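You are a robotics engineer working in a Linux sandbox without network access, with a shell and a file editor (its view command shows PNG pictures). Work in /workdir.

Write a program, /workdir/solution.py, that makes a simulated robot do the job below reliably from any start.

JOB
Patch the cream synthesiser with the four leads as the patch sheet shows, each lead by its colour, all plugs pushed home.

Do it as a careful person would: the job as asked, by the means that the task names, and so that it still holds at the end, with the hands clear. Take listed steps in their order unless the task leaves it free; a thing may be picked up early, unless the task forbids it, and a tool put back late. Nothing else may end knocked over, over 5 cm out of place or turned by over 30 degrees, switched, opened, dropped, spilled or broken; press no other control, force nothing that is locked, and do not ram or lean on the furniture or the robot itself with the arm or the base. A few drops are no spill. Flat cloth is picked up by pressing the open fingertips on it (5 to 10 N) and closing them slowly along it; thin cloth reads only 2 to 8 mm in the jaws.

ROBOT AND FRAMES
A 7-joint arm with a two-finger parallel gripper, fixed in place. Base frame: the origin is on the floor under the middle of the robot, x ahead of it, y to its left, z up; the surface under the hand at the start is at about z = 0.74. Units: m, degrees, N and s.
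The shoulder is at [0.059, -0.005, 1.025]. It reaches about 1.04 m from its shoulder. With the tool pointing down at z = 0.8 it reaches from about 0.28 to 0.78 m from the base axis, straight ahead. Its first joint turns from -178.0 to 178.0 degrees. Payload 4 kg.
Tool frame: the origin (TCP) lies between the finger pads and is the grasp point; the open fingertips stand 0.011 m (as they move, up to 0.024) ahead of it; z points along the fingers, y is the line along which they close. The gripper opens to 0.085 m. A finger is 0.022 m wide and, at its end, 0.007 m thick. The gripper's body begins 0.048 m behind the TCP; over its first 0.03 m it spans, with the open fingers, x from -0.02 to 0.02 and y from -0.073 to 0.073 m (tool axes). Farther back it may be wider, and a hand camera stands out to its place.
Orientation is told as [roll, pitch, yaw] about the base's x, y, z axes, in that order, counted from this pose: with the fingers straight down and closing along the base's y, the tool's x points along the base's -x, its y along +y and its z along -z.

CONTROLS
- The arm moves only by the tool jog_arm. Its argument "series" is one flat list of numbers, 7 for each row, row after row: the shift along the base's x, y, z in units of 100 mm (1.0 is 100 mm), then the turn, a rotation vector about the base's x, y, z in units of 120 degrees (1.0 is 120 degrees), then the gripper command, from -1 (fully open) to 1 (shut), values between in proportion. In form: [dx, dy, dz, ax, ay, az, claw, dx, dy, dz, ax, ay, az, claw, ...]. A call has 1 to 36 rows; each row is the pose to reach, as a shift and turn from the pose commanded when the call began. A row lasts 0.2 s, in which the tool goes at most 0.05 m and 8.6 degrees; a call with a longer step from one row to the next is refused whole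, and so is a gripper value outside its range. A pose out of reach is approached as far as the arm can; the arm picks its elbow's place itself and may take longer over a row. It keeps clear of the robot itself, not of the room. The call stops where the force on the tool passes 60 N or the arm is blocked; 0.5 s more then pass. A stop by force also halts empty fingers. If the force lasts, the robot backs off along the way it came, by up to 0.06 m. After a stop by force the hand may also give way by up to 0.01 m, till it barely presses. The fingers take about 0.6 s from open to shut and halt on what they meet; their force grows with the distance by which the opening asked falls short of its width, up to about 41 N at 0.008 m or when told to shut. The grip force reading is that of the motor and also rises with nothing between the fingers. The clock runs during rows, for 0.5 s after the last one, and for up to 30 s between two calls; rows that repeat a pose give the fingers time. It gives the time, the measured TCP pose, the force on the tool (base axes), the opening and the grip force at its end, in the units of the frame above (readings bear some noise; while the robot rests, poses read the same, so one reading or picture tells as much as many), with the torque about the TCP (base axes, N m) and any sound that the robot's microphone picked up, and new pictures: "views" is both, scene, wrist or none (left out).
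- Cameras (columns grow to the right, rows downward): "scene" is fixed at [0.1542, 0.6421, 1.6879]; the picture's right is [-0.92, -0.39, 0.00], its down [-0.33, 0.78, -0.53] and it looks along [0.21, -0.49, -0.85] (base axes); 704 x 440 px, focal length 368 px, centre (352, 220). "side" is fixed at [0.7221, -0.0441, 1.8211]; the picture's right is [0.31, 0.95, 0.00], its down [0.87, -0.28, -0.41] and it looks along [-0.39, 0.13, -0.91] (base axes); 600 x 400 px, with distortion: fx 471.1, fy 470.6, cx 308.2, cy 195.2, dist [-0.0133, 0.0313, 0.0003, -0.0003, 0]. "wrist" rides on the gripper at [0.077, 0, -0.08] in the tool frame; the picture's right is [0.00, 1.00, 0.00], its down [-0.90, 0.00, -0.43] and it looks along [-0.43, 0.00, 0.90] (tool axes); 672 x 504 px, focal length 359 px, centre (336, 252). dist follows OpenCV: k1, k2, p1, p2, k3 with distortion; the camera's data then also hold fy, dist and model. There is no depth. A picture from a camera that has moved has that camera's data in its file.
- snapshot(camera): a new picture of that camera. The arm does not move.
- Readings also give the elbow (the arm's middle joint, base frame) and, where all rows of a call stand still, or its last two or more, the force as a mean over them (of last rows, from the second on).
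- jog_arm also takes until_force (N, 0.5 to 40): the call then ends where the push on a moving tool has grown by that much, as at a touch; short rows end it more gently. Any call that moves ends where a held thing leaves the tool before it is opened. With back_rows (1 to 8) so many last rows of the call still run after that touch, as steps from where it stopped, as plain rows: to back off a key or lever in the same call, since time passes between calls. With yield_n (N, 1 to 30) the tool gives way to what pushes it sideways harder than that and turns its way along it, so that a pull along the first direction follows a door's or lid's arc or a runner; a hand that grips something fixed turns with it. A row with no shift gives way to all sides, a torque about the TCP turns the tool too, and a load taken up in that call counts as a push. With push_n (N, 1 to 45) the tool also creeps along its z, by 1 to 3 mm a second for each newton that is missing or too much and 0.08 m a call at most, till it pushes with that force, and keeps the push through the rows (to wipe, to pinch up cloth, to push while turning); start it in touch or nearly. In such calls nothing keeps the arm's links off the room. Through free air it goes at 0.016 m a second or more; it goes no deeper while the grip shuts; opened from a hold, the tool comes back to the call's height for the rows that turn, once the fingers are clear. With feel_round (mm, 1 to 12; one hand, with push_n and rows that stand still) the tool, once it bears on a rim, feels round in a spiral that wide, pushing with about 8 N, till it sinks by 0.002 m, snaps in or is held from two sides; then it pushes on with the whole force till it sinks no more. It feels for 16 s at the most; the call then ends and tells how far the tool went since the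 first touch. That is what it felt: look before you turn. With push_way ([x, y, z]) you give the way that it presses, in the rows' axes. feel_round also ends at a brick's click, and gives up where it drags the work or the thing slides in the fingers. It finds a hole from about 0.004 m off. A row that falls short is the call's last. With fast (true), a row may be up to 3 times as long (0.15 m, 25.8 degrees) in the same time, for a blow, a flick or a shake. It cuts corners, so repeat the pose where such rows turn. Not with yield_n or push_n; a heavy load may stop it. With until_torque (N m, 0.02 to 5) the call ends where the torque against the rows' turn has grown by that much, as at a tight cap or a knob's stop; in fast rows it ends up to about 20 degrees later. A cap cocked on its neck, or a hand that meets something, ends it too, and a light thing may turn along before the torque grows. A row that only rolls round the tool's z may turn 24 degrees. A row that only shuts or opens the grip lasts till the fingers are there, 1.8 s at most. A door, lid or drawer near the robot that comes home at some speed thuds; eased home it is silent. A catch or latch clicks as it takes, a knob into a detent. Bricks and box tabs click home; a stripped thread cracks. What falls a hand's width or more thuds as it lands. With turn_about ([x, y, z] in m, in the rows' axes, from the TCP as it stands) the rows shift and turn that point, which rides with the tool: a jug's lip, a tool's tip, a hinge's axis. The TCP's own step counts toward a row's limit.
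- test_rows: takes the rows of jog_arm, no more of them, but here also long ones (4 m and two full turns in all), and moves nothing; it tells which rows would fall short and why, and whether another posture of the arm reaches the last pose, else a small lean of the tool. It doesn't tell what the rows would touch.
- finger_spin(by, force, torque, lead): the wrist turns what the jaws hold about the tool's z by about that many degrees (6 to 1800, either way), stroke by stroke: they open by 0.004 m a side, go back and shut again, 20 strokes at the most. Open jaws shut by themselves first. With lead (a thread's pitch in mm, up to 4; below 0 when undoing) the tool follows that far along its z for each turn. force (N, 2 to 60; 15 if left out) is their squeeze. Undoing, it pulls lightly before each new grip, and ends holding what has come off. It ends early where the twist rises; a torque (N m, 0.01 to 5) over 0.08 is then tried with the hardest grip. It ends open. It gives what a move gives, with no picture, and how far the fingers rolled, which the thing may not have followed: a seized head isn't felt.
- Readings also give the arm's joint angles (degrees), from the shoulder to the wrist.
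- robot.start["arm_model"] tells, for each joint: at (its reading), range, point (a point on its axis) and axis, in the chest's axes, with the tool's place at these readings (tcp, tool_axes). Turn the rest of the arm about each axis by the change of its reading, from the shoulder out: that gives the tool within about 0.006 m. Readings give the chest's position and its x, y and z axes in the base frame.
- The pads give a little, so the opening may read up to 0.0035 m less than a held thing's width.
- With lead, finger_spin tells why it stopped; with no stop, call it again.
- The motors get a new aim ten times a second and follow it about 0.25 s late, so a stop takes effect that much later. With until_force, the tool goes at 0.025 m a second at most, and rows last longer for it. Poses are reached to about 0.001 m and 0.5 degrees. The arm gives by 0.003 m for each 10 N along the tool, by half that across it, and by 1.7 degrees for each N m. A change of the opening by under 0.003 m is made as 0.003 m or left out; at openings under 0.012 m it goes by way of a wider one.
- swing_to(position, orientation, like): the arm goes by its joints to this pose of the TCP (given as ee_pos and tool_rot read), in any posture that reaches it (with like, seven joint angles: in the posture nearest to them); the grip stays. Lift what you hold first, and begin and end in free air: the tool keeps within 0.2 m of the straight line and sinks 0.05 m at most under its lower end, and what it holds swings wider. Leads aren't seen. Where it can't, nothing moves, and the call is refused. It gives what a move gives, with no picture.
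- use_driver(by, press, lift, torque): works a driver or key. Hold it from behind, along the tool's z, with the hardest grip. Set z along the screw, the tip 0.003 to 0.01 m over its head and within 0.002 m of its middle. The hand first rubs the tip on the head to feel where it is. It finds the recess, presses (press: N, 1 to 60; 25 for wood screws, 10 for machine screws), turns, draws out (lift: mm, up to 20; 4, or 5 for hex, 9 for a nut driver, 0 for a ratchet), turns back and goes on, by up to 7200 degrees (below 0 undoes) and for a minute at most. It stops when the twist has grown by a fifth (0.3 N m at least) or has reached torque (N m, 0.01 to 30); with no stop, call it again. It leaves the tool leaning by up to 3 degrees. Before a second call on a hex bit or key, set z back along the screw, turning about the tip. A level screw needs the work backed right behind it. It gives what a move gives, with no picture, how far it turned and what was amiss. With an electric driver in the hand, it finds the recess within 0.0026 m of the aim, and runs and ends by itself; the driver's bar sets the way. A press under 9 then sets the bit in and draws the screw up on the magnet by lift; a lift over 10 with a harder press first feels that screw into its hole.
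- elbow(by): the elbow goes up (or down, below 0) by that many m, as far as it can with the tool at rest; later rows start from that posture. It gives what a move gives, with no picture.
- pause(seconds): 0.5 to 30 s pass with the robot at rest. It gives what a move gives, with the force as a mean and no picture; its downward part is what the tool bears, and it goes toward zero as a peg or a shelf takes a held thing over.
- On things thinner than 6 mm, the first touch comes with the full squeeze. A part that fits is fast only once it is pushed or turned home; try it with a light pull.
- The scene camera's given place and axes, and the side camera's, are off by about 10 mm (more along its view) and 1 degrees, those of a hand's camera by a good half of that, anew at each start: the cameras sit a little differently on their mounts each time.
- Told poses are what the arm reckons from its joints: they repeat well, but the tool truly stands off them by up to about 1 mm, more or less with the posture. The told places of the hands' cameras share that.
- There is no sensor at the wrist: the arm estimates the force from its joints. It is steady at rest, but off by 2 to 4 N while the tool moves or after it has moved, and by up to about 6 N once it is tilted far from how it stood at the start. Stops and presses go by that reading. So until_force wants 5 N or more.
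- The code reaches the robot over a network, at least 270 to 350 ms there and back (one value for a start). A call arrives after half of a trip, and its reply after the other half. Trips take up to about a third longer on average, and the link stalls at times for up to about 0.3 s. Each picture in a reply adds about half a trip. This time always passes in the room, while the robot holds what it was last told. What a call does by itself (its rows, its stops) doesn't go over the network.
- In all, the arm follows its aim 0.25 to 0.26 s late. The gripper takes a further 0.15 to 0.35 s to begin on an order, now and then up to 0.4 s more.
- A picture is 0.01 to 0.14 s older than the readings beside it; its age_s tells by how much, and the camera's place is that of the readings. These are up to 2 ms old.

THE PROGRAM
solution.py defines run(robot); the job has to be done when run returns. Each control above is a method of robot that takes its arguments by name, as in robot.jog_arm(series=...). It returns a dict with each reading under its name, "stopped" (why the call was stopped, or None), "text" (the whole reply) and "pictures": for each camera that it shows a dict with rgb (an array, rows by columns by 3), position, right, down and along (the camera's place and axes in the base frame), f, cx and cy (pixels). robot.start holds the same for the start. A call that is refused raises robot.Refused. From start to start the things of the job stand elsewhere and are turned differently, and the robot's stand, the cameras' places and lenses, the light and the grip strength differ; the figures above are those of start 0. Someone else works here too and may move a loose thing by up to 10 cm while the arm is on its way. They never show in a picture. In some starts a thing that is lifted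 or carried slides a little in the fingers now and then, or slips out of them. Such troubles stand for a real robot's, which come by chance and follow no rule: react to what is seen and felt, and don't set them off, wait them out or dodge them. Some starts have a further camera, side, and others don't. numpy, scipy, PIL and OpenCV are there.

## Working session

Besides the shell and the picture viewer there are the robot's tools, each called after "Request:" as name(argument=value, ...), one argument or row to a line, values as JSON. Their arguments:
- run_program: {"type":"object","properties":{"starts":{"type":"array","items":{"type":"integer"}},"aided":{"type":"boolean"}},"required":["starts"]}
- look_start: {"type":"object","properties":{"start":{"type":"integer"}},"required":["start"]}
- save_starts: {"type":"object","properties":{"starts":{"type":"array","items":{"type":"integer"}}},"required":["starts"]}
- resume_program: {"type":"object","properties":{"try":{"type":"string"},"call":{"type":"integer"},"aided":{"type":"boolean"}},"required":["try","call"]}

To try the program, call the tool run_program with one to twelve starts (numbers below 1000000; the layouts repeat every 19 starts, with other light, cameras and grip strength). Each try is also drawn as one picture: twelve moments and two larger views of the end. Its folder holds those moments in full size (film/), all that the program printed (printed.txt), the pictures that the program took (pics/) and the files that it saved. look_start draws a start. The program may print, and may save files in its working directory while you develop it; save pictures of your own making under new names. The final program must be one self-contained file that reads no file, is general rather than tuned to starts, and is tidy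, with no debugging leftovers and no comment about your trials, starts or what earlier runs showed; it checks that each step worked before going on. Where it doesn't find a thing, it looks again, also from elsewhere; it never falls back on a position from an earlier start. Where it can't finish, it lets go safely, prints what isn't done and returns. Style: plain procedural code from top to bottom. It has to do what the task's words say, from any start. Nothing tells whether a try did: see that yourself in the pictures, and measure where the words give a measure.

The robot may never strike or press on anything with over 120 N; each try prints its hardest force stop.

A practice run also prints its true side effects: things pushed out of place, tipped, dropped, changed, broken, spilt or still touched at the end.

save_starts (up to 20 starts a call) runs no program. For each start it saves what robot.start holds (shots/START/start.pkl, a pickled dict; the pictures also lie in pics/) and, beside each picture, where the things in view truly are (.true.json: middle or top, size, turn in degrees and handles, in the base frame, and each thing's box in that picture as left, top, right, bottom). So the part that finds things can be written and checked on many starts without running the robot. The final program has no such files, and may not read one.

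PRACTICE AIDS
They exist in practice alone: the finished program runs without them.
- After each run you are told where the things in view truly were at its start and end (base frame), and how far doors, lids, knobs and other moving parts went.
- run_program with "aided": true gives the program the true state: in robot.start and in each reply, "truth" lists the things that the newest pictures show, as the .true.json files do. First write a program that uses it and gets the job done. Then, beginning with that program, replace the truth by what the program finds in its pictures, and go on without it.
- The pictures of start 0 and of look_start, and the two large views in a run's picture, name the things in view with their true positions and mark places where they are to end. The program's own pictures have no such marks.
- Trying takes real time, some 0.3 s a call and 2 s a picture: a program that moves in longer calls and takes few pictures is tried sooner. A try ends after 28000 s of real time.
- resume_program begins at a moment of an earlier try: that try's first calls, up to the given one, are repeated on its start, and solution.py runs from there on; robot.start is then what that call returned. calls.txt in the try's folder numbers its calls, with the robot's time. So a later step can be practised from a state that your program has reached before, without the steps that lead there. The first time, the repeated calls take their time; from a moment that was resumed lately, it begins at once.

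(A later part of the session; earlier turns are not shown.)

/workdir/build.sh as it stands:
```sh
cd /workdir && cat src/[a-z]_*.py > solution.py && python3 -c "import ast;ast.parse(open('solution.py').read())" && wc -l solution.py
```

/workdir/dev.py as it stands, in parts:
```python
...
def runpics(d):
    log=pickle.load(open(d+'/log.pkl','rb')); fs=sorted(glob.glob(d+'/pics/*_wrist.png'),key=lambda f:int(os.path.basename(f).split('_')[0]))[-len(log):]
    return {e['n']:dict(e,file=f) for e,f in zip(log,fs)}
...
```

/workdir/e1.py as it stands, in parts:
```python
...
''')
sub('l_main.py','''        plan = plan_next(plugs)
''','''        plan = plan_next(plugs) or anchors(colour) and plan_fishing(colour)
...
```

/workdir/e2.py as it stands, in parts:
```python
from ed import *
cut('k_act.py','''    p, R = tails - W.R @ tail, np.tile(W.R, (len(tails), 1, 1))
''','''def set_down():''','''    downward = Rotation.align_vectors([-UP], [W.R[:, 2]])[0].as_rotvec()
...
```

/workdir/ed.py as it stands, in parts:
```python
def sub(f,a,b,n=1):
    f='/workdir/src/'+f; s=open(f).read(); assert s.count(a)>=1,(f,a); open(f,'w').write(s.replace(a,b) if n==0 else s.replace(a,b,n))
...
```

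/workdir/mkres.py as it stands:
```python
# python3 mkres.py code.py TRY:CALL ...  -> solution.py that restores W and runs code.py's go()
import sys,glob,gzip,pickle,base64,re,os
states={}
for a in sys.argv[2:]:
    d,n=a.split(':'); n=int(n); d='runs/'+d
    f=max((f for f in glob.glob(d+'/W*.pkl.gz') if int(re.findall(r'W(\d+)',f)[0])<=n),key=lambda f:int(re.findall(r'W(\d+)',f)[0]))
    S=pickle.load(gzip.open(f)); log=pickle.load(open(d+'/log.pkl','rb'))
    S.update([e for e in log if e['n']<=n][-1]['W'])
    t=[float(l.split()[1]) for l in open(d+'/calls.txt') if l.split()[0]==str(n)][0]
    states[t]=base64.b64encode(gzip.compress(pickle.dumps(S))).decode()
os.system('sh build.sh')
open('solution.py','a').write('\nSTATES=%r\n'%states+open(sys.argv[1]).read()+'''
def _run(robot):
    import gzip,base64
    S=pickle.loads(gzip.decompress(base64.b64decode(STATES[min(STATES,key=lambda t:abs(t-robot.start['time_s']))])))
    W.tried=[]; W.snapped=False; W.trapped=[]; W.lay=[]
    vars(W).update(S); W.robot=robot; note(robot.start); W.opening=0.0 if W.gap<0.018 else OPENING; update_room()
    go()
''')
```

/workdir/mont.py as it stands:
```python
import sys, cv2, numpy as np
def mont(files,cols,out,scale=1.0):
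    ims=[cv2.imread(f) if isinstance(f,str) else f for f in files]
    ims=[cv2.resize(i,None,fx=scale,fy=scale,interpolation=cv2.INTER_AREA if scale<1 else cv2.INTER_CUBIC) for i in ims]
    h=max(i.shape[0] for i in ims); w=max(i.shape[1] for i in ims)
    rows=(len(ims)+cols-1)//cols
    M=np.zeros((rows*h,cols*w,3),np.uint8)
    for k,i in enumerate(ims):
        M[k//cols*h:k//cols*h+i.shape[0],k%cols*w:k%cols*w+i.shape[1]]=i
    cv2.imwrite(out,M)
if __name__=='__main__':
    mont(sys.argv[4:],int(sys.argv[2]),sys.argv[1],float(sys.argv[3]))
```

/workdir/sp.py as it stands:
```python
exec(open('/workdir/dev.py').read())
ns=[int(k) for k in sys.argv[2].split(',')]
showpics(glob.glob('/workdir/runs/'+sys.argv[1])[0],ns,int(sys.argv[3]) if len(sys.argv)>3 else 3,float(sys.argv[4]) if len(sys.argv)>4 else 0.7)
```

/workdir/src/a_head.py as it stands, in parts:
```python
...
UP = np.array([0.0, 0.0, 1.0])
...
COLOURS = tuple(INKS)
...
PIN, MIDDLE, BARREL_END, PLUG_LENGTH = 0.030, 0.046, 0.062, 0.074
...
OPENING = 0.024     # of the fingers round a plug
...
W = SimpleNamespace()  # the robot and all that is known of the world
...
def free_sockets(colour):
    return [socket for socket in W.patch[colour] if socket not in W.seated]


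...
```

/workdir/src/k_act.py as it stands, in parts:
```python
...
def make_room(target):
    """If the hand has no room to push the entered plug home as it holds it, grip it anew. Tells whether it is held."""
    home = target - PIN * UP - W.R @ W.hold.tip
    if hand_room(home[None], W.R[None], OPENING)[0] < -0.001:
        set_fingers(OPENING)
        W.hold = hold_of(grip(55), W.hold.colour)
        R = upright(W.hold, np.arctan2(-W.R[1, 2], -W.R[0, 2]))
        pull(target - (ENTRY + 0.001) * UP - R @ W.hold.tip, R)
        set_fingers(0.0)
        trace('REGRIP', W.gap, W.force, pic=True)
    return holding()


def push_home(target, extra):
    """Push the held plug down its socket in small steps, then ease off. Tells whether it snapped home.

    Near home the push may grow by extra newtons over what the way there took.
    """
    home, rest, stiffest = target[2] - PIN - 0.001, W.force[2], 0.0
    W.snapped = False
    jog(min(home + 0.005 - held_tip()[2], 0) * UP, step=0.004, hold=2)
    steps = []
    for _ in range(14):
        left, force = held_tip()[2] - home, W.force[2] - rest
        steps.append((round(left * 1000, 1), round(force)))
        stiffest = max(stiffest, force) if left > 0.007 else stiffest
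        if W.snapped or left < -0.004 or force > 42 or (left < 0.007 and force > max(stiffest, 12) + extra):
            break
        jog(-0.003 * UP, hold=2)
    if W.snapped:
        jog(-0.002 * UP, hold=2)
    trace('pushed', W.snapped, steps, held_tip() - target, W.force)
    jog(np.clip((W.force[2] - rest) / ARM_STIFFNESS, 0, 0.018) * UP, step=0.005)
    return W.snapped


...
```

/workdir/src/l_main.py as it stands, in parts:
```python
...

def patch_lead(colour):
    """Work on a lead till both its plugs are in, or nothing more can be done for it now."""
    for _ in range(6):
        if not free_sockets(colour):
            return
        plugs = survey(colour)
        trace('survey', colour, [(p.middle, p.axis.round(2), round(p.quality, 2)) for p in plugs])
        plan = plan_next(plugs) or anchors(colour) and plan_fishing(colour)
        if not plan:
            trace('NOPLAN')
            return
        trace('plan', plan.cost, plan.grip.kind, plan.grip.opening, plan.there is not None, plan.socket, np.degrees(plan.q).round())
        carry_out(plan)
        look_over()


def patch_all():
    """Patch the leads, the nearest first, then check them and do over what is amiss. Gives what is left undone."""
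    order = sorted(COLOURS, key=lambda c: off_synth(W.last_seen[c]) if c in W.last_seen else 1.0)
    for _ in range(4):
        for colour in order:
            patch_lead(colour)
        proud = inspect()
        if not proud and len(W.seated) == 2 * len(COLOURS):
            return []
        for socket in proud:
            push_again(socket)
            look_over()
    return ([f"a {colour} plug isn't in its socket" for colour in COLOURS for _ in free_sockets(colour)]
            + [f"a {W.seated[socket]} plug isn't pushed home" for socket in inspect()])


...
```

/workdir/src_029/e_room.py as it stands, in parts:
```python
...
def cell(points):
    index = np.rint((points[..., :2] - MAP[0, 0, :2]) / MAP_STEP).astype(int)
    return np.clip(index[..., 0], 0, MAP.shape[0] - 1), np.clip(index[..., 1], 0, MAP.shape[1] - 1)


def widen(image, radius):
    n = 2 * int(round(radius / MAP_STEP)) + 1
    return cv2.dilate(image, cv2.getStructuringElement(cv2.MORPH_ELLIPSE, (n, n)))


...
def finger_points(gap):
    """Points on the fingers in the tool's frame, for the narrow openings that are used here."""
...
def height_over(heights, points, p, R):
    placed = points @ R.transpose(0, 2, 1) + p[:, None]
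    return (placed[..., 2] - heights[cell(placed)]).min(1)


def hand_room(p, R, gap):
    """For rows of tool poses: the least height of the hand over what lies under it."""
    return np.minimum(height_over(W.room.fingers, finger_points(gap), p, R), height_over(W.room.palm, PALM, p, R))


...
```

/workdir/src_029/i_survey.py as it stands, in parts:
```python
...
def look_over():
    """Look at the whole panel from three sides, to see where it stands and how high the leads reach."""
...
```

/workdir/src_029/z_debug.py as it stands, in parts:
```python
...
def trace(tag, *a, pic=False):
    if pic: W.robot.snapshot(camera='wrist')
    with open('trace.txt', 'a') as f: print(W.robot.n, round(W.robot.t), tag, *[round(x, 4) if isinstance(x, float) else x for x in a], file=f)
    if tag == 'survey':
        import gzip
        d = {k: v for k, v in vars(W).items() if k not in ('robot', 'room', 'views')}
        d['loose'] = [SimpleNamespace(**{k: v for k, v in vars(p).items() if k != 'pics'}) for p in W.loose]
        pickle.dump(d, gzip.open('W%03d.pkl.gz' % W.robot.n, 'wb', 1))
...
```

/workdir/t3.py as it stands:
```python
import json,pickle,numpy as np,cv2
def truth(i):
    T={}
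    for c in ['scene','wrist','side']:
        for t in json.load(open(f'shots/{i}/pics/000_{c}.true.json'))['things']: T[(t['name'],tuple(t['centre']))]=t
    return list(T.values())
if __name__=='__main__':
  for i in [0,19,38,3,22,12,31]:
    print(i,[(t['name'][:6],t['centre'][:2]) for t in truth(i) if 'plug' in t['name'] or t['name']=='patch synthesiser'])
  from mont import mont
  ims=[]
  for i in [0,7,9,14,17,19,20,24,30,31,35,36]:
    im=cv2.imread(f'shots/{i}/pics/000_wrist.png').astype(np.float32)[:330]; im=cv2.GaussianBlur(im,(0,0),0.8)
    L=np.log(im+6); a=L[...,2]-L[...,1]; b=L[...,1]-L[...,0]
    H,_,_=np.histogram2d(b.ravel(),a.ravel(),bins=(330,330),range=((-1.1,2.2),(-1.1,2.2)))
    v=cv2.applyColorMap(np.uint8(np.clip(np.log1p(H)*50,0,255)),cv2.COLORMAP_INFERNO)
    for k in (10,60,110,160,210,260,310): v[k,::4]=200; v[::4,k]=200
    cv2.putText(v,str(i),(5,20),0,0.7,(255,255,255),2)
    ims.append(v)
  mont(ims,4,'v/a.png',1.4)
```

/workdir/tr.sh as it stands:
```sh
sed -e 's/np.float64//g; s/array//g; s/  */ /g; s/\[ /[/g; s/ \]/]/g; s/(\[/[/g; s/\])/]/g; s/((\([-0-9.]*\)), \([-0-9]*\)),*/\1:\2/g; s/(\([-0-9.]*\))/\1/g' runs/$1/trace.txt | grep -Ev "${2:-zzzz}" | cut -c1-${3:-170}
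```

```bash
cd /workdir; cat > e3.py <<'E'
from ed import *
sub('k_act.py','''    home = target - PIN * UP - W.R @ W.hold.tip
    if hand_room(home[None], W.R[None], OPENING)[0] < -0.001:
''','''    home = (target - PIN * UP - W.R @ W.hold.tip)[None], W.R[None]
    if hand_room(*home, OPENING) < -0.001 or height_over(W.room.fingers, finger_points(W.gap), *home) < 0.003:
''')
E
python3 e3.py; ls runs/029_start48/W* | tr '\n' ' '; cat > c1.py <<'E'
def go():
    W.views=[]; W.loose=[]; look_over()
    patch_lead('red')
    trace('end',W.seated)
E
python3 mkres.py c1.py 029_start43:411 029_start43:459 029_start43:307
```

```text
runs/029_start48/W038.pkl.gz runs/029_start48/W076.pkl.gz runs/029_start48/W113.pkl.gz runs/029_start48/W136.pkl.gz runs/029_start48/W167.pkl.gz runs/029_start48/W223.pkl.gz runs/029_start48/W263.pkl.gz runs/029_start48/W317.pkl.gz runs/029_start48/W368.pkl.gz runs/029_start48/W450.pkl.gz runs/029_start48/W502.pkl.gz runs/029_start48/W553.pkl.gz runs/029_start48/W601.pkl.gz runs/029_start48/W655.pkl.gz runs/029_start48/W694.pkl.gz 2048 solution.py
```

Request:
resume_program(
  try="029_start43",
  call=411,
  aided=true,
)

```text
start 43: the program ran to its end; ended at 1174 s after 85 calls; force stops 0; side effects: none; picture: runs/031_start43/film.png
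truly, at the start (base frame, m): red patch lead middle [0.434, 0.594, 0.744]; red patch plug middle [0.318, 0.53, 0.747], turned 116.0 degrees; red patch plug middle [0.304, 0.568, 0.747], turned -75.0 degrees; blue patch lead middle [0.548, -0.069, 0.743]; blue patch plug middle [0.414, -0.067, 0.747], turned -121.0 degrees; blue patch plug middle [0.421, -0.028, 0.747], turned -120.0 degrees; yellow patch lead middle [0.428, -0.028, 0.745]; yellow patch plug middle [0.293, -0.033, 0.747], turned 81.0 degrees; yellow patch plug middle [0.3, 0.007, 0.747], turned 81.0 degrees; green patch lead middle [0.473, -0.127, 0.746]; green patch plug middle [0.363, -0.201, 0.747], turned -72.0 degrees; green patch plug middle [0.344, -0.165, 0.747], turned -65.0 degrees
truly, at the end (base frame, m): red patch lead middle [0.495, 0.301, 0.833]; red patch plug middle [0.45, 0.284, 0.806], turned -93.0 degrees; red patch plug middle [0.458, 0.369, 0.805], turned -52.0 degrees; blue patch lead middle [0.468, 0.235, 0.84]; blue patch plug middle [0.406, 0.289, 0.805], turned -153.0 degrees; blue patch plug middle [0.433, 0.116, 0.805], turned -99.0 degrees; yellow patch lead middle [0.378, 0.206, 0.832]; yellow patch plug middle [0.346, 0.124, 0.805], turned 147.0 degrees; yellow patch plug middle [0.441, 0.2, 0.805], turned 9.0 degrees; green patch lead middle [0.473, -0.127, 0.744]; green patch plug middle [0.362, -0.2, 0.747], turned -64.0 degrees; green patch plug middle [0.344, -0.164, 0.747], turned -64.0 degrees; patch synthesiser amplifier knob middle [0.479, 0.111, 0.807], turned to 135.0 degrees (shut 0.0, open 270.0); patch synthesiser modulator knob middle [0.487, 0.196, 0.807], turned to 135.0 degrees (shut 0.0, open 270.0); patch synthesiser filter knob middle [0.495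, 0.28, 0.807], turned to 135.0 degrees (shut 0.0, open 270.0)
truly, parts that move: patch synthesiser amplifier knob turns from 0 (shut) to 270 (open) degrees: 135 at the start, 135 to 135 on the way, 135 at the end; patch synthesiser filter knob turns from 0 (shut) to 270 (open) degrees: 135 at the start, 135 to 135 on the way, 135 at the end; patch synthesiser modulator knob turns from 0 (shut) to 270 (open) degrees: 135 at the start, 135 to 135 on the way, 135 at the end; patch synthesiser oscillator knob turns from 0 (shut) to 270 (open) degrees: 135 at the start, 135 to 135 on the way, 135 at the end
```

```bash
cd /workdir; ls runs | tail -3; sh tr.sh 031_start43 'holes|offset|again|lifted|TEXT None : snap|stops so far|swept|wires' 170; python3 mkres.py c1.py 029_start48:368
```

```text
029_start57
030_start46
031_start43
12 1022 survey red [([0.4372, 0.5318, 0.7476], [-0.96, 0.29, -0.04], 0.85)]
12 1022 plan 2.7727 (15, False, 0, 0.046) 0.024 True (1, 0) [48. 63. -1. 42. -11. 80. 117.]
19 1048 gripped 0.014 [0.6 0.5 1.9]
23 1060 carried True 0.014
30 1071 slid [-0.0222 -0.0032 -0.0017] [True True True] 0
32 1075 slid [-0.0225 -0.0031 0.0004] [True True True] 0
34 1079 slid [-0.0174 -0.0033 -0.] [True True True] 0
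36 1083 slid [-0.0096 -0.0018 0.002] [True True True] 2
37 1086 leant 0.014 [0.5 -1.5 1.1] -0.0096
39 1089 hold 0.7869 [0.0135 0.0004 0.0499] 55.5001
45 1102 hold 0.8338 [0.0135 0.0002 0.0498] 54.9226
45 1102 aim [0.0002 -0.0001 0.055] 0.1927
47 1106 hold 0.8121 [0.0127 0.0004 0.0504] 54.3886
47 1106 aim [0.0001 0.0003 0.016] 0.6934
49 1111 entered [-0.0001 -0. -0.0104] [-1.5 -1.8 7.5]
53 1116 REGRIP 0.014 [1.6 -1.7 1.3]
58 1124 pushed False [7.7:6 7.7:10 6.5:14 5.7:18 5.0:22] [-0.0003 0.0001 -0.026] [-3.2 -1.6 23.6]
63 1131 shifted 0.067 0.0135
67 1136 shifted 0.072 0.0067
72 1144 pushed True [16.3:19 10.6:16 8.1:17 6.3:19] [0.0005 0.0008 -0.0246] [-3.6 1.3 26.2]
75 1148 stays -0.0005 0.6744835
85 1173 end {(3, 2): 'yellow', (2, 0): 'yellow', (3, 0): 'blue', (1, 1): 'blue', (0, 0): 'red', (1, 0): 'red'}
85 1173 swingforce [1.7 1.8 1.8 1.8 2.4]
2048 solution.py
```

Request:
resume_program(
  try="029_start48",
  call=368,
  aided=true,
)

```text
start 48: the program ran to its end; ended at 1061 s after 67 calls; force stops 0; side effects: none; picture: runs/032_start48/film.png
truly, at the start (base frame, m): red patch lead middle [0.448, 0.562, 0.744]; red patch plug middle [0.318, 0.532, 0.747], turned 100.0 degrees; red patch plug middle [0.315, 0.572, 0.747], turned -91.0 degrees; blue patch lead middle [0.49, -0.004, 0.744]; blue patch plug middle [0.361, -0.036, 0.747], turned 102.0 degrees; blue patch plug middle [0.357, 0.004, 0.747], turned -90.0 degrees; yellow patch lead middle [0.439, -0.088, 0.744]; yellow patch plug middle [0.307, -0.109, 0.747], turned 97.0 degrees; yellow patch plug middle [0.307, -0.069, 0.747], turned -96.0 degrees; green patch lead middle [0.448, -0.203, 0.744]; green patch plug middle [0.314, -0.206, 0.747], turned 90.0 degrees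; green patch plug middle [0.32, -0.166, 0.747], turned -104.0 degrees; patch synthesiser filter knob middle [0.483, 0.27, 0.807], turned to 135.0 degrees (shut 0.0, open 270.0); patch synthesiser oscillator knob middle [0.478, 0.354, 0.807], turned to 135.0 degrees (shut 0.0, open 270.0); patch synthesiser modulator knob middle [0.487, 0.185, 0.807], turned to 135.0 degrees (shut 0.0, open 270.0); patch synthesiser middle [0.421, 0.224, 0.77], turned -87.0 degrees
truly, at the end (base frame, m): red patch lead middle [0.427, 0.267, 0.827]; red patch plug middle [0.437, 0.267, 0.805], turned 45.0 degrees; red patch plug middle [0.432, 0.352, 0.805], turned -58.0 degrees; blue patch lead middle [0.407, 0.141, 0.84]; blue patch plug middle [0.446, 0.097, 0.805], turned 106.0 degrees; blue patch plug middle [0.393, 0.265, 0.805], turned -172.0 degrees; yellow patch lead middle [0.367, 0.185, 0.883]; yellow patch plug middle [0.358, 0.093, 0.805], turned 115.0 degrees; yellow patch plug middle [0.441, 0.182, 0.805], turned 47.0 degrees; green patch lead middle [0.448, -0.203, 0.744]; green patch plug middle [0.314, -0.206, 0.747], turned 90.0 degrees; green patch plug middle [0.32, -0.166, 0.747], turned -104.0 degrees; patch synthesiser amplifier knob middle [0.492, 0.1, 0.807], turned to 135.0 degrees (shut 0.0, open 270.0); patch synthesiser modulator knob middle [0.487, 0.185, 0.807], turned to 135.0 degrees (shut 0.0, open 270.0); patch synthesiser filter knob middle [0.483, 0.27, 0.807], turned to 135.0 degrees (shut 0.0, open 270.0); patch synthesiser middle [0.421, 0.224, 0.77], turned -87.0 degrees
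truly, parts that move: patch synthesiser filter knob turns from 0 (shut) to 270 (open) degrees: 135 at the start, 135 to 135 on the way, 135 at the end; patch synthesiser oscillator knob turns from 0 (shut) to 270 (open) degrees: 135 at the start, 135 to 135 on the way, 135 at the end; patch synthesiser modulator knob turns from 0 (shut) to 270 (open) degrees: 135 at the start, 135 to 135 on the way, 135 at the end; patch synthesiser amplifier knob turns from 0 (shut) to 270 (open) degrees: 135 at the start, 135 to 135 on the way, 135 at the end
```

```bash
cd /workdir; sh tr.sh 032_start48 'holes|offset|again|lifted|TEXT None : snap|stops so far|swept|wires' 170 | head -40; sh build.sh; sh tr.sh 029_start53 'hold|holes|offset|again|aim|entered|gripped|lifted|carried True|TEXT None : snap|known|swept|wires|leant|slid|inspect|corner|pushed True' 150 | awk '$1>200 && $1<480'
```

```text
14 938 survey red [([0.3334, 0.4852, 0.7471], [-0.82, 0.57, -0.02], 0.86)]
14 938 plan 2.0708 (15, False, 0, 0.046) 0.024 True (1, 0) [51. 46. -1. 81. -16. 55. 102.]
22 964 gripped 0.0139 [1.7 -1. 3.8]
27 977 carried True 0.0139
34 989 slid [-0.0037 -0.0016 -0.001] [True True True] 0
36 994 leant 0.0137 [2.6 -0.6 3.3] -0.0019
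38 997 hold 0.7931 [0.0193 0.001 0.0606] 56.3763
40 1004 corner -0.0002 [-0.185 0.105] 6 0.5 [-0.22 0.14 0.13] [2. -2. 0.]
43 1010 hold 0.7808 [0.0187 0.0017 0.0597] 54.5872
43 1010 aim [0.0015 0.0012 0.0551] 0.8839
45 1014 hold 0.7485 [0.0226 0.0006 0.0582] 49.1981
45 1014 aim [-0.0005 0.0046 0.0153] 6.2201
48 1020 hold 0.8391 [0.0232 0.0012 0.0582] 48.7185
48 1020 aim [0.001 0.0013 0.0545] 0.241
50 1023 hold 0.7019 [0.0226 0.0012 0.0576] 48.8158
50 1023 aim [0.0007 -0.0003 0.0162] 0.4169
52 1028 entered [0.0004 -0.0008 -0.0121] [-2.7 -1.4 2.7]
56 1035 pushed True [8.0:6 5.6:7 2.4:7] [0.0007 -0.0008 -0.0291] [-4.2 -2.7 12.]
67 1060 end {(3, 0): 'blue', (1, 1): 'blue', (3, 2): 'yellow', (2, 0): 'yellow', (0, 0): 'red', (1, 0): 'red'}
67 1060 swingforce [3.3 3.4 3.5 4.7 4.7]
2048 solution.py
216 582 survey red [([0.4526, 0.3942, 0.7472], [-1. , -0.05, -0.01], 0.91), ([0.4506, 0.4344, 0.7472], [-1. , -0.05, -0.01], 0.89)]
216 582 plan 2.3734 (15, False, 0, 0.046) 0.024 True (0, 0) [40. 58. -7. 55. -4. 78. 140.]
267 706 survey red [([0.4293, 0.3257, 0.748], [-0.88, 0.48, -0.04], 0.88)]
267 706 plan 1.9543 (15, False, 0, 0.046) 0.024 True (1, 0) [32. 43. -2. 88. -12. 56. 125.]
309 805 TEXT stopped in row 3: the force on the tool passed its limit at 60 N (the readings are from after the stop); the commanded pose is now the me
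309 805 pushed False [12.5:11 11.6:15 10.5:17 7.6:18 4.6:18 2.1:20 -1.1:20 -3.9:21 -4.8:-6] [0.0038 -0.0005 -0.0358] [0.4 1.8 2.]
314 811 shifted 0.067 0.0075
321 823 pushed False [12.7:14 12.6:20 12.5:23 12.5:29 12.5:34 12.4:40 12.3:45] [0.0018 -0.0015 -0.0187] [-17.3 -3.5 51.3]
323 825 TRAPPED
327 830 shifted 0.046 0.0139
329 834 sweep [0.4325 0.9016 0.] 27
361 901 survey yellow [([0.4096, -0.2776, 0.7477], [-0.6 , -0.8 , 0.01], 0.76), ([0.3271, -0.231 , 0.7485], [-0.65, -0.76, -0.03], 0.73)]
361 901 plan 1.2005 (55, False, 0, 0.046) 0.024 False (3, 2) [1. 56. 13. 92. 39. 70. -144.]
473 1147 survey yellow []
473 1147 NOPLAN
```

```bash
cd /workdir; sh tr.sh 029_start53 'holes|offset|again|TEXT None : snap|wires' 170 | awk '$1>280 && $1<350';  sh tr.sh 029_start53 'hold|holes|offset|again|aim|entered|lifted|TEXT None : snap|known|swept|leant|slid|pushed True' 150 | awk '$1>361 && $1<900' | head -50; python3 sp.py 029_start53 296,314,323,327,333,340 3 0.7
```

```text
286 760 slid [-0.0016 -0.0001 -0.0011] [True True True] 0
288 763 leant 0.0139 [-1.6 -1.9 1.3] [0.0008 -0.0002 0.0015]
290 766 hold 0.8411 [0.0207 0.0025 0.0626] 55.76
292 774 corner 0.0131 [-0.185 -0.105] 18 True [-0.23 -0.16 0.25] [-2.4 -0.9 -2.5]
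296 781 hold 0.9196 [0.0206 0.0025 0.0623] 54.3739
296 781 aim [-0.0004 0.0004 0.0548] 0.7601
298 786 hold 0.9494 [0.02 0.0024 0.0621] 54.5169
298 786 aim [0.0004 -0.0008 0.017] 0.4479
300 791 entered [0.001 0.0005 -0.0112] [-0.2 2.5 7.6]
309 805 TEXT stopped in row 3: the force on the tool passed its limit at 60 N (the readings are from after the stop); the commanded pose is now the measured one 
309 805 pushed False [12.5:11 11.6:15 10.5:17 7.6:18 4.6:18 2.1:20 -1.1:20 -3.9:21 -4.8:-6] [0.0038 -0.0005 -0.0358] [0.4 1.8 2.]
314 811 shifted 0.067 0.0075
321 823 pushed False [12.7:14 12.6:20 12.5:23 12.5:29 12.5:34 12.4:40 12.3:45] [0.0018 -0.0015 -0.0187] [-17.3 -3.5 51.3]
323 825 TRAPPED
327 830 shifted 0.046 0.0139
329 834 hold 0.9599 [0.0253 -0.0014 0.0605] 51.1601
329 834 sweep [0.4325 0.9016 0.] 27
333 840 swept [-0.2 0.6 6.6]
336 843 hold 0.9601 [0.0255 -0.0008 0.0598] 50.4678
336 843 aim [0.0004 0.0001 0.0157] 4.3398
338 846 hold 0.9738 [0.0258 -0.0008 0.0601] 50.3148
338 846 aim [0.0002 0.0004 0.0169] 0.5595
340 851 entered [-0.0002 0.0002 -0.0113] [2.1 1.4 2.3]
347 862 pushed True [12.5:14 11.7:17 11.0:23 6.3:20 3.5:20 0.6:19] [0.0018 -0.0003 -0.0311] [-1.9 2.2 23.7]
369 925 gripped 0.0139 [0.9 0. -0.2]
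393 980 wires 3 {'blue': 0.075, 'red': 0.077, 'yellow': 0.061}
473 1147 survey yellow []
473 1147 NOPLAN
484 1166 survey green [([0.3984, -0.3518, 0.7475], [-1. , 0.07, -0.], 0.85), ([0.3983, -0.3236, 0.7476], [-1. , 0.01, -0.], 0.85)]
484 1166 plan 3.1559 (15, False, 0, 0.046) 0.02 True (2, 1) [-35. 44. 4. 86. 7. 62. -146.]
490 1190 gripped 0.0139 [-0.4 -1.1 0.7]
492 1195 carried True 0.0139
531 1270 wires 3 {'blue': 0.075, 'red': 0.076, 'yellow': 0.065, 'green': 0.076}
536 1282 survey green [([0.4842, -0.1525, 0.7659], [-0.36, -0.79, -0.5], 0.8)]
536 1282 plan 0.9315 (55, False, -25, 0.046) 0.024 False (1, 2) [-2. 48. 6. 80. 17. 76. -98.]
543 1304 gripped 0.0139 [-1. -1.6 -0.8]
569 1361 wires 3 {'blue': 0.071, 'red': 0.092, 'yellow': 0.061, 'green': 0.085}
580 1390 inspect 5 [((3, 0), -0.0005, 0.7049), ((0, 0), -0.001, 0.6934), ((1, 0), 0.0015, 0.699), ((3, 2), -0.0005, 0.6878), ((2, 1), -0.0005, 0.7064)
584 1397 survey blue [([0.4011, -0.1371, 0.75], [-0.96, -0.24, -0.15], 0.8)]
584 1397 plan 3.4503 (15, False, -25, 0.046) 0.024 True (1, 1) [-34. 41. -3. 96. -10. 66. -124.]
591 1426 gripped 0.0139 [-1.4 2.2 -0.8]
595 1436 SNAG [0.0005 0.0002 0.079]
600 1452 carried True 0.0136
611 1470 corner -0.0094 [0.185 0.105] 0 False [0.3 -0.05 0.01] [-0.7 -0.6 -3.1]
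638 1529 wires 3 {'red': 0.07, 'yellow': 0.064, 'green': 0.079, 'blue': 0.067}
643 1542 survey yellow [([0.3714, -0.1494, 0.7476], [-1. , -0.03, -0.01], 0.85)]
643 1542 plan 2.3118 (15, False, 0, 0.046) 0.024 True (2, 0) [-8. 34. 18. 110. -5. 51. -150.]
651 1570 gripped 0.0139 [-1.9 0. -0.3]
657 1584 carried True 0.0139
695 1661 wires 3 {'red': 0.07, 'green': 0.079, 'blue': 0.07, 'yellow': 0.07}
698 1676 REFUSED swing_to it found no way there; nothing moved
698 1676 REFUSED swing_to it found no way there; nothing moved
698 1676 REFUSED swing_to it found no way there; nothing moved
706 1698 inspect 4 [((3, 0), 0.001, 0.6786), ((0, 0), -0.001, 0.6884), ((1, 0), -0.0005, 0.6683), ((3, 2), 0.0, 0.6813), ((2, 1), -0.0005, 0.7165), ((
708 1704 swingforce [4.1 4.2 4.4 4.4 5.3]
```

View /workdir/v/a.png

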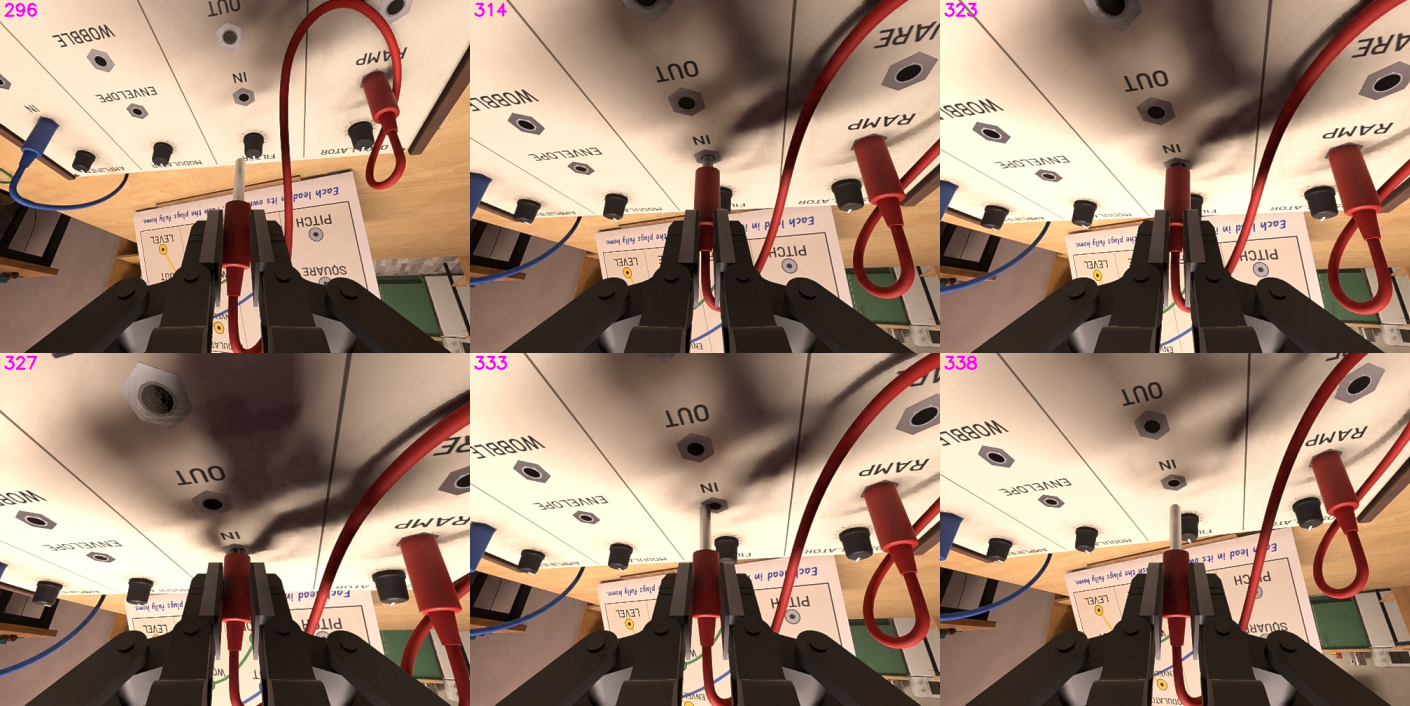

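```bash
cd /workdir; sh tr.sh 029_start53 'hold|holes|offset|again|aim|entered|lifted|TEXT None : snap|known|swept|leant|slid|wires|corner' 140 | awk '$1<216'; grep -h "pushed True" runs/0[12]*/trace.txt | sed -e 's/np.float64//g' | python3 -c "
import sys,re,numpy as np
v=[float(re.findall(r'\(\(?(-?[0-9.]+)\)?, -?\d+\)\]',l)[0]) for l in sys.stdin if re.findall(r'\(\(?(-?[0-9.]+)\)?, -?\d+\)\]',l)]
print(len(v),np.sort(v)[:25])"; python3 - <<'E'
exec(open('dev.py').read())
P=runpics('runs/029_start53')
for n in (361,393,398,473,643):
    e=P[max(k for k in P if k<=n)]; print(n,[(np.round(x['centre'],3).tolist()) for x in e['truth'] if 'yellow patch plug' in x['name']])
print([k for k in P if 385<k<420])
E
python3 sp.py 029_start53 389,393,396,399,404,409 3 0.7
```

```text
36 86 survey blue [([0.4519, -0.1596, 0.7471], [-0.96, 0.29, -0.01], 0.83), ([0.4404, -0.1978, 0.7472], [-0.96, 0.3 , -0.], 0.81)]
36 86 plan 2.7292 (40, False, 0, 0.046) 0.024 False (3, 0) [-6. 64. 34. 62. -20. 101. -160.]
44 119 gripped 0.0139 [-1. -0.1 -1.7]
58 152 pushed True [8.3:4 4.9:5 2.5:5] [0.0002 0.0007 -0.03] [-4.4 -0.4 8.2]
64 168 REFUSED swing_to it found no way there; nothing moved
73 186 survey blue [([0.4362, -0.2005, 0.7473], [-0.9 , -0.43, -0.02], 0.85)]
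73 186 plan 5.8896 (4, True) 0.024 True None [-27. 36. -7. 100. 6. 43. 40.]
81 211 gripped 0.0032 [-1.3 0.2 -1.2]
85 225 carried True 0.0032
93 249 REFUSED swing_to it found no way there; nothing moved
103 271 survey blue [([0.38 , -0.1867, 0.7471], [-0.96, -0.28, 0.01], 0.78)]
103 271 plan 6.1224 (5, True) 0.024 True None [-24. 32. -1. 110. 1. 38. 45.]
111 298 gripped 0.0035 [-1.6 1.8 3.3]
115 312 carried True 0.0035
123 336 REFUSED swing_to it found no way there; nothing moved
133 358 survey blue [([0.4357, -0.2074, 0.747], [-0.96, -0.27, -0.], 0.8)]
133 358 plan 5.9444 (8, True) 0.024 True None [-31. 32. -1. 109. 1. 39. -26.]
141 382 BLOCKED [0.0013 -0.0008 0.0113] [-2. 0.5 -1.1]
141 382 gripped 0.0229 [-2. 0.5 -1.1]
142 385 NOPICK False 0.0229
146 392 REFUSED swing_to it found no way there; nothing moved
155 410 survey blue [([0.4359, -0.2063, 0.7472], [-0.96, -0.28, 0.01], 0.82)]
155 410 plan 6.1959 (7, True) 0.024 True None [-21. 39. 1. 95. -1. 46. 36.]
163 436 gripped 0.0041 [-1.5 -1.7 1.3]
167 451 carried True 0.0041
185 495 survey blue [([0.4835, -0.2549, 0.7483], [-0.82, -0.57, -0.08], 0.79)]
185 495 plan 6.0232 (10, True) 0.024 True None [-24. 44. -6. 84. 6. 52. 59.]
193 523 gripped 0.0055 [-3.9 0.5 4.5]
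198 538 carried True 0.0055
255 [-3.1 -1.7 -1.  -0.3 -0.2 -0.1 -0.1 -0.1 -0.1  0.   0.   0.1  0.3  0.3
  0.3  0.3  0.4  0.4  0.4  0.4  0.4  0.4  0.5  0.5  0.6]
361 [[0.405, -0.285, 0.747], [0.321, -0.238, 0.747]]
393 [[0.426, -0.015, 0.805], [0.274, -0.143, 0.731]]
398 [[0.426, -0.015, 0.805], [0.274, -0.143, 0.731]]
473 [[0.426, -0.015, 0.805], [0.274, -0.143, 0.731]]
643 [[0.426, -0.015, 0.805], [0.363, -0.149, 0.747]]
[389, 391, 393, 397, 400, 403, 406, 408, 411, 413, 415, 417]
```

View /workdir/v/a.png

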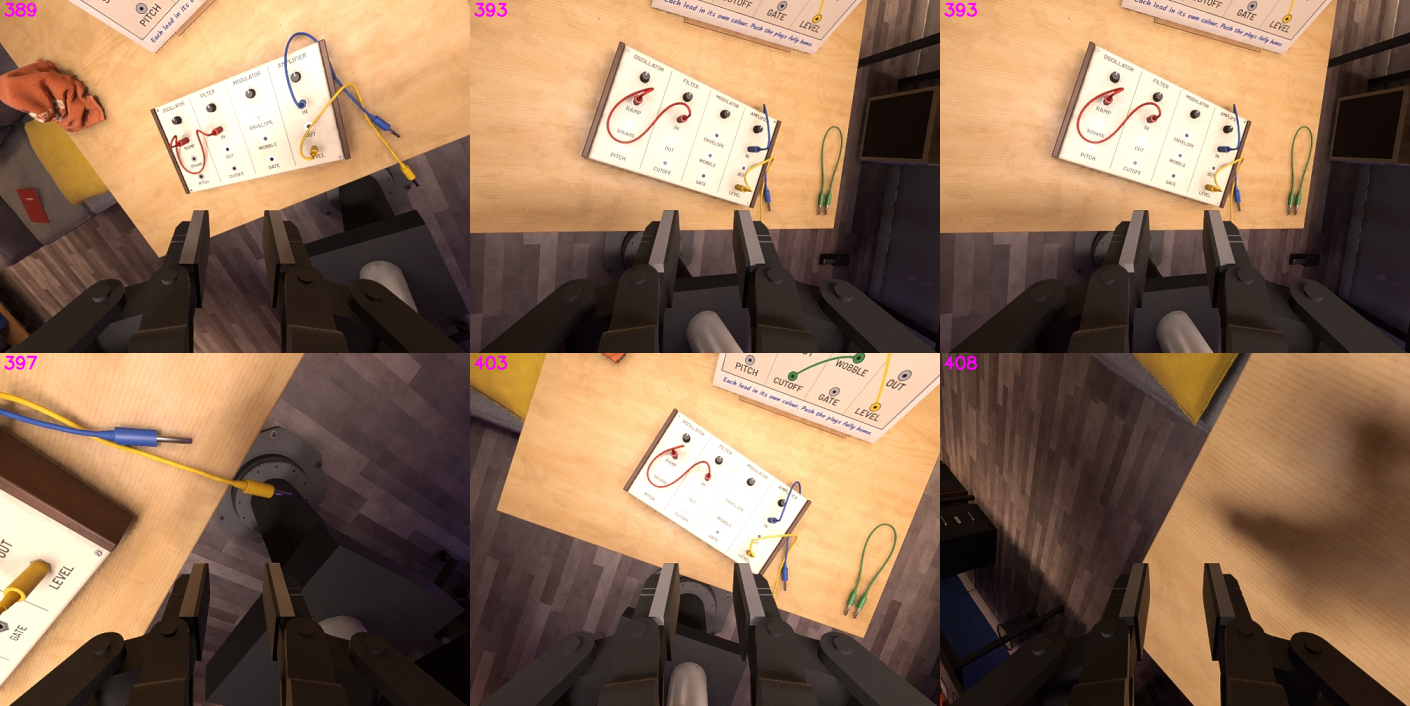

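```bash
cd /workdir; cat > e4.py <<'E'
from ed import *
sub('k_act.py','left < -0.004 or','left < -0.002 or')
sub('l_main.py','''def patch_lead(colour):
    """Work on a lead till both its plugs are in, or nothing more can be done for it now."""''','''def crowded(plug):
    """Whether a lead that is still to be patched lies close by a plug of another."""
    return any(widen(W.cables[c], 0.03)[cell(plug.middle)] for c in COLOURS if c != plug.colour and free_sockets(c))


def patch_lead(colour, patient):
    """Work on a lead till both its plugs are in, or nothing more can be done for it now.

    With patience, a plug that is hard to get at waits for the leads beside it to be taken away.
    """''')
sub('l_main.py','''        if not plan:
            trace('NOPLAN')''','''        if not plan or patient and plan.cost > 4.5 and crowded(plan.plug):
            trace('NOPLAN', plan and plan.cost)''')
sub('l_main.py','''    for _ in range(4):
        for colour in order:
            patch_lead(colour)''','''    for lap in range(5):
        for colour in order:
            patch_lead(colour, patient=lap == 0)''')
E
python3 e4.py; sh build.sh; sh tr.sh 029_start57 'holes|offset|again|lifted|TEXT None : snap|known|swept|slid|wires|corner|gripped|carried True|leant' 150 | awk '$1>470 && $1<760' | head -80
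```

```text
2056 solution.py
480 1102 survey green [([0.3372, -0.2016, 0.7497], [-0.77, -0.63, -0.14], 0.82)]
480 1102 plan 1.8343 (46, False, -10, 0.046) 0.024 False (1, 2) [-8. 44. 8. 101. 22. 67. -135.]
490 1127 hold 0.8697 [0.0302 0.0007 0.0591] 45.4831
495 1143 hold 0.755 [0.0285 0.0013 0.0587] 45.7022
495 1143 aim [0.0005 -0.0034 0.0558] 0.4241
497 1147 hold 0.6924 [0.0288 0.0018 0.059] 46.2813
497 1147 aim [-0.0006 0.001 0.0166] 0.1504
499 1152 entered [0.0003 0.0007 -0.0119] [1.4 -2.4 1.5]
505 1161 pushed False [10.0:11 8.8:15 4.9:14 2.8:16 2.1:21 0.8:27] [-0. 0. -0.0302] [0.8 0.2 28.5]
510 1168 shifted 0.067 0.0067
518 1180 pushed False [10.2:8 10.1:16 10.1:20 9.1:26 7.6:33 7.0:35 6.1:42 5.7:47] [-0.0003 0.0016 -0.0253] [0. 4.5 45.6]
520 1181 TRAPPED
524 1187 shifted 0.046 0.0141
526 1190 hold 0.7114 [0.0295 0.0009 0.0569] 45.2256
526 1190 sweep [0.9713 -0.2378 0.] 17
533 1198 hold 0.723 [0.0299 0.0009 0.0566] 45.266
533 1198 aim [-0. -0.0005 0.0161] 0.8798
535 1203 entered [0.0002 -0.0009 -0.0117] [1.2 0.4 -0.1]
540 1211 pushed False [11.7:14 7.9:13 5.8:14 4.9:21 4.5:27] [-0. -0.0009 -0.0265] [-0.5 0.8 26.9]
545 1217 shifted 0.067 0.0071
552 1228 pushed False [9.2:4 9.2:12 9.1:19 8.2:27 7.6:32 7.3:38 6.8:44] [-0.0002 0.0003 -0.0242] [0.8 3.5 43.2]
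554 1229 TRAPPED
558 1234 shifted 0.046 0.0141
560 1237 hold 0.7326 [0.0318 0.0009 0.0598] 44.4767
563 1246 anew [0.0028 -0.005 0.1334] [3.9 -4.2 -2.7]
565 1249 hold 0.5733 [0.0334 0.0005 0.0607] 45.5136
565 1249 aim [-0.0015 -0.0006 0.0538] 0.4201
567 1252 hold 0.5295 [0.022 -0.0003 0.0671] 61.6709
567 1252 aim [0.0011 -0.0003 0.016] 0.2474
569 1257 entered [-0.0006 0.0004 -0.0062] [0.4 1.1 1.]
570 1259 entered [-0.0009 0.0006 -0.0063] [0.3 -0.7 -0.1]
571 1259 MISS
574 1264 entered [-0.0009 0.0004 -0.0062] [0.5 1.3 -0.4]
575 1265 entered [-0.0012 0.001 -0.0064] [-0.4 0.6 0.7]
576 1265 MISS
579 1270 entered [0.0014 -0.0018 -0.0065] [-0.4 0.5 0.2]
580 1272 entered [0.0018 -0.0022 -0.0069] [-0.1 1.3 0.8]
581 1272 MISS
584 1277 entered [-0.0015 -0.0019 -0.0061] [0. 0.5 1.]
585 1278 entered [-0.0015 -0.002 -0.0066] [1. 0.5 1.4]
586 1278 MISS
589 1284 entered [0.0016 0.0013 -0.0068] [-0.8 1. 0.3]
590 1285 entered [0.0021 0.0012 -0.0073] [0.2 1.7 1.3]
595 1293 pushed False [8.4:6 6.4:12 4.0:13 -1.2:7 -4.5:5] [0.0018 0.0023 -0.0355] [-2.1 3. 6.6]
600 1299 shifted 0.067 0.0
601 1299 TRAPPED
605 1304 shifted 0.046 0.0
606 1304 GIVEUP 0.0
638 1374 survey green [([0.3631, 0.1 , 0.8054], [-0.34, -0.94, 0.03], 0.73)]
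638 1374 plan 5.7914 (-15, False, -10, 0.037) 0.024 True (1, 2) [3. 17. 4. 123. -24. 47. -93.]
645 1397 TEXT stopped in row 1: the force on the tool passed its limit at 60 N (the readings are from after the stop); the commanded pose is now the m
650 1405 SNAG [0.0007 0.0005 0.0062]
656 1413 SNAG [0.0104 -0.0273 0.0009]
662 1422 SNAG [-0.0057 0.0274 0.003]
668 1431 SNAG [0.0106 -0.0317 0.0032]
673 1441 SNAG [0.0593 0.0185 0.0083]
678 1451 carried False 0.0032
695 1495 survey green [([0.3267, 0.0823, 0.8055], [-0.16, -0.99, 0.], 0.76)]
695 1495 plan 2.8791 (60, False, 0, 0.046) 0.024 False (1, 2) [65. 51. 24. 100. 16. 83. -149.]
705 1526 hold 0.8082 [0.0203 -0. 0.0655] 58.8785
710 1538 hold 0.7672 [0.0197 0.0015 0.064] 57.4543
710 1538 aim [-0.0007 -0.0026 0.0562] 1.4868
712 1542 hold 0.7535 [0.0193 0.0014 0.0639] 58.2002
712 1542 aim [-0.0003 0.0011 0.0165] 0.4174
714 1546 entered [-0.0003 0.0001 -0.0113] [0.9 -0.8 9.7]
719 1554 pushed True [10.3:12 5.9:8 2.8:7 -0.1:8] [-0.0014 0.0003 -0.0311] [-3.6 0. 22.]
741 1610 inspect 5 [((3, 0), 0.0005, 0.6277), ((1, 1), 0.0005, 0.668), ((3, 2), -0.0005, 0.6279), ((2, 0), 0.0005, 0.6257), ((0, 0), 0.0, 0.6806), ((1
743 1615 swingforce [2.9 3.1 3.1 3.2 4.9]
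```

```bash
cd /workdir; sh tr.sh 029_start57 'zzzz' 200 | awk '$1>=638 && $1<680' | grep -v SNAG; grep -E "^(63[89]|64[0-9]) " runs/029_start57/calls.txt | tr '\n' ';'; python3 sp.py 029_start57 520,554,563,567,571,601,638,643,650 3 0.7
```

```text
638 1374 survey green [([0.3631, 0.1 , 0.8054], [-0.34, -0.94, 0.03], 0.73)]
638 1374 plan 5.7914 (-15, False, -10, 0.037) 0.024 True (1, 2) [3. 17. 4. 123. -24. 47. -93.]
642 1390 again 0.789 1.0 0.7028
645 1397 TEXT stopped in row 1: the force on the tool passed its limit at 60 N (the readings are from after the stop); the commanded pose is now the measured one 
645 1397 gripped 0.0132 [0.1 1.1 6.5]
678 1451 carried False 0.0032
638 1374.8 s snapshot;639 1382.0 s jog_arm;640 1387.5 s swing_to;641 1389.5 s jog_arm;642 1389.8 s snapshot;643 1393.0 s jog_arm;644 1395.6 s jog_arm;645 1397.2 s jog_arm;646 1400.7 s jog_arm;647 1401.7 s jog_arm;648 1403.2 s jog_arm;649 1404.7 s jog_arm;
```

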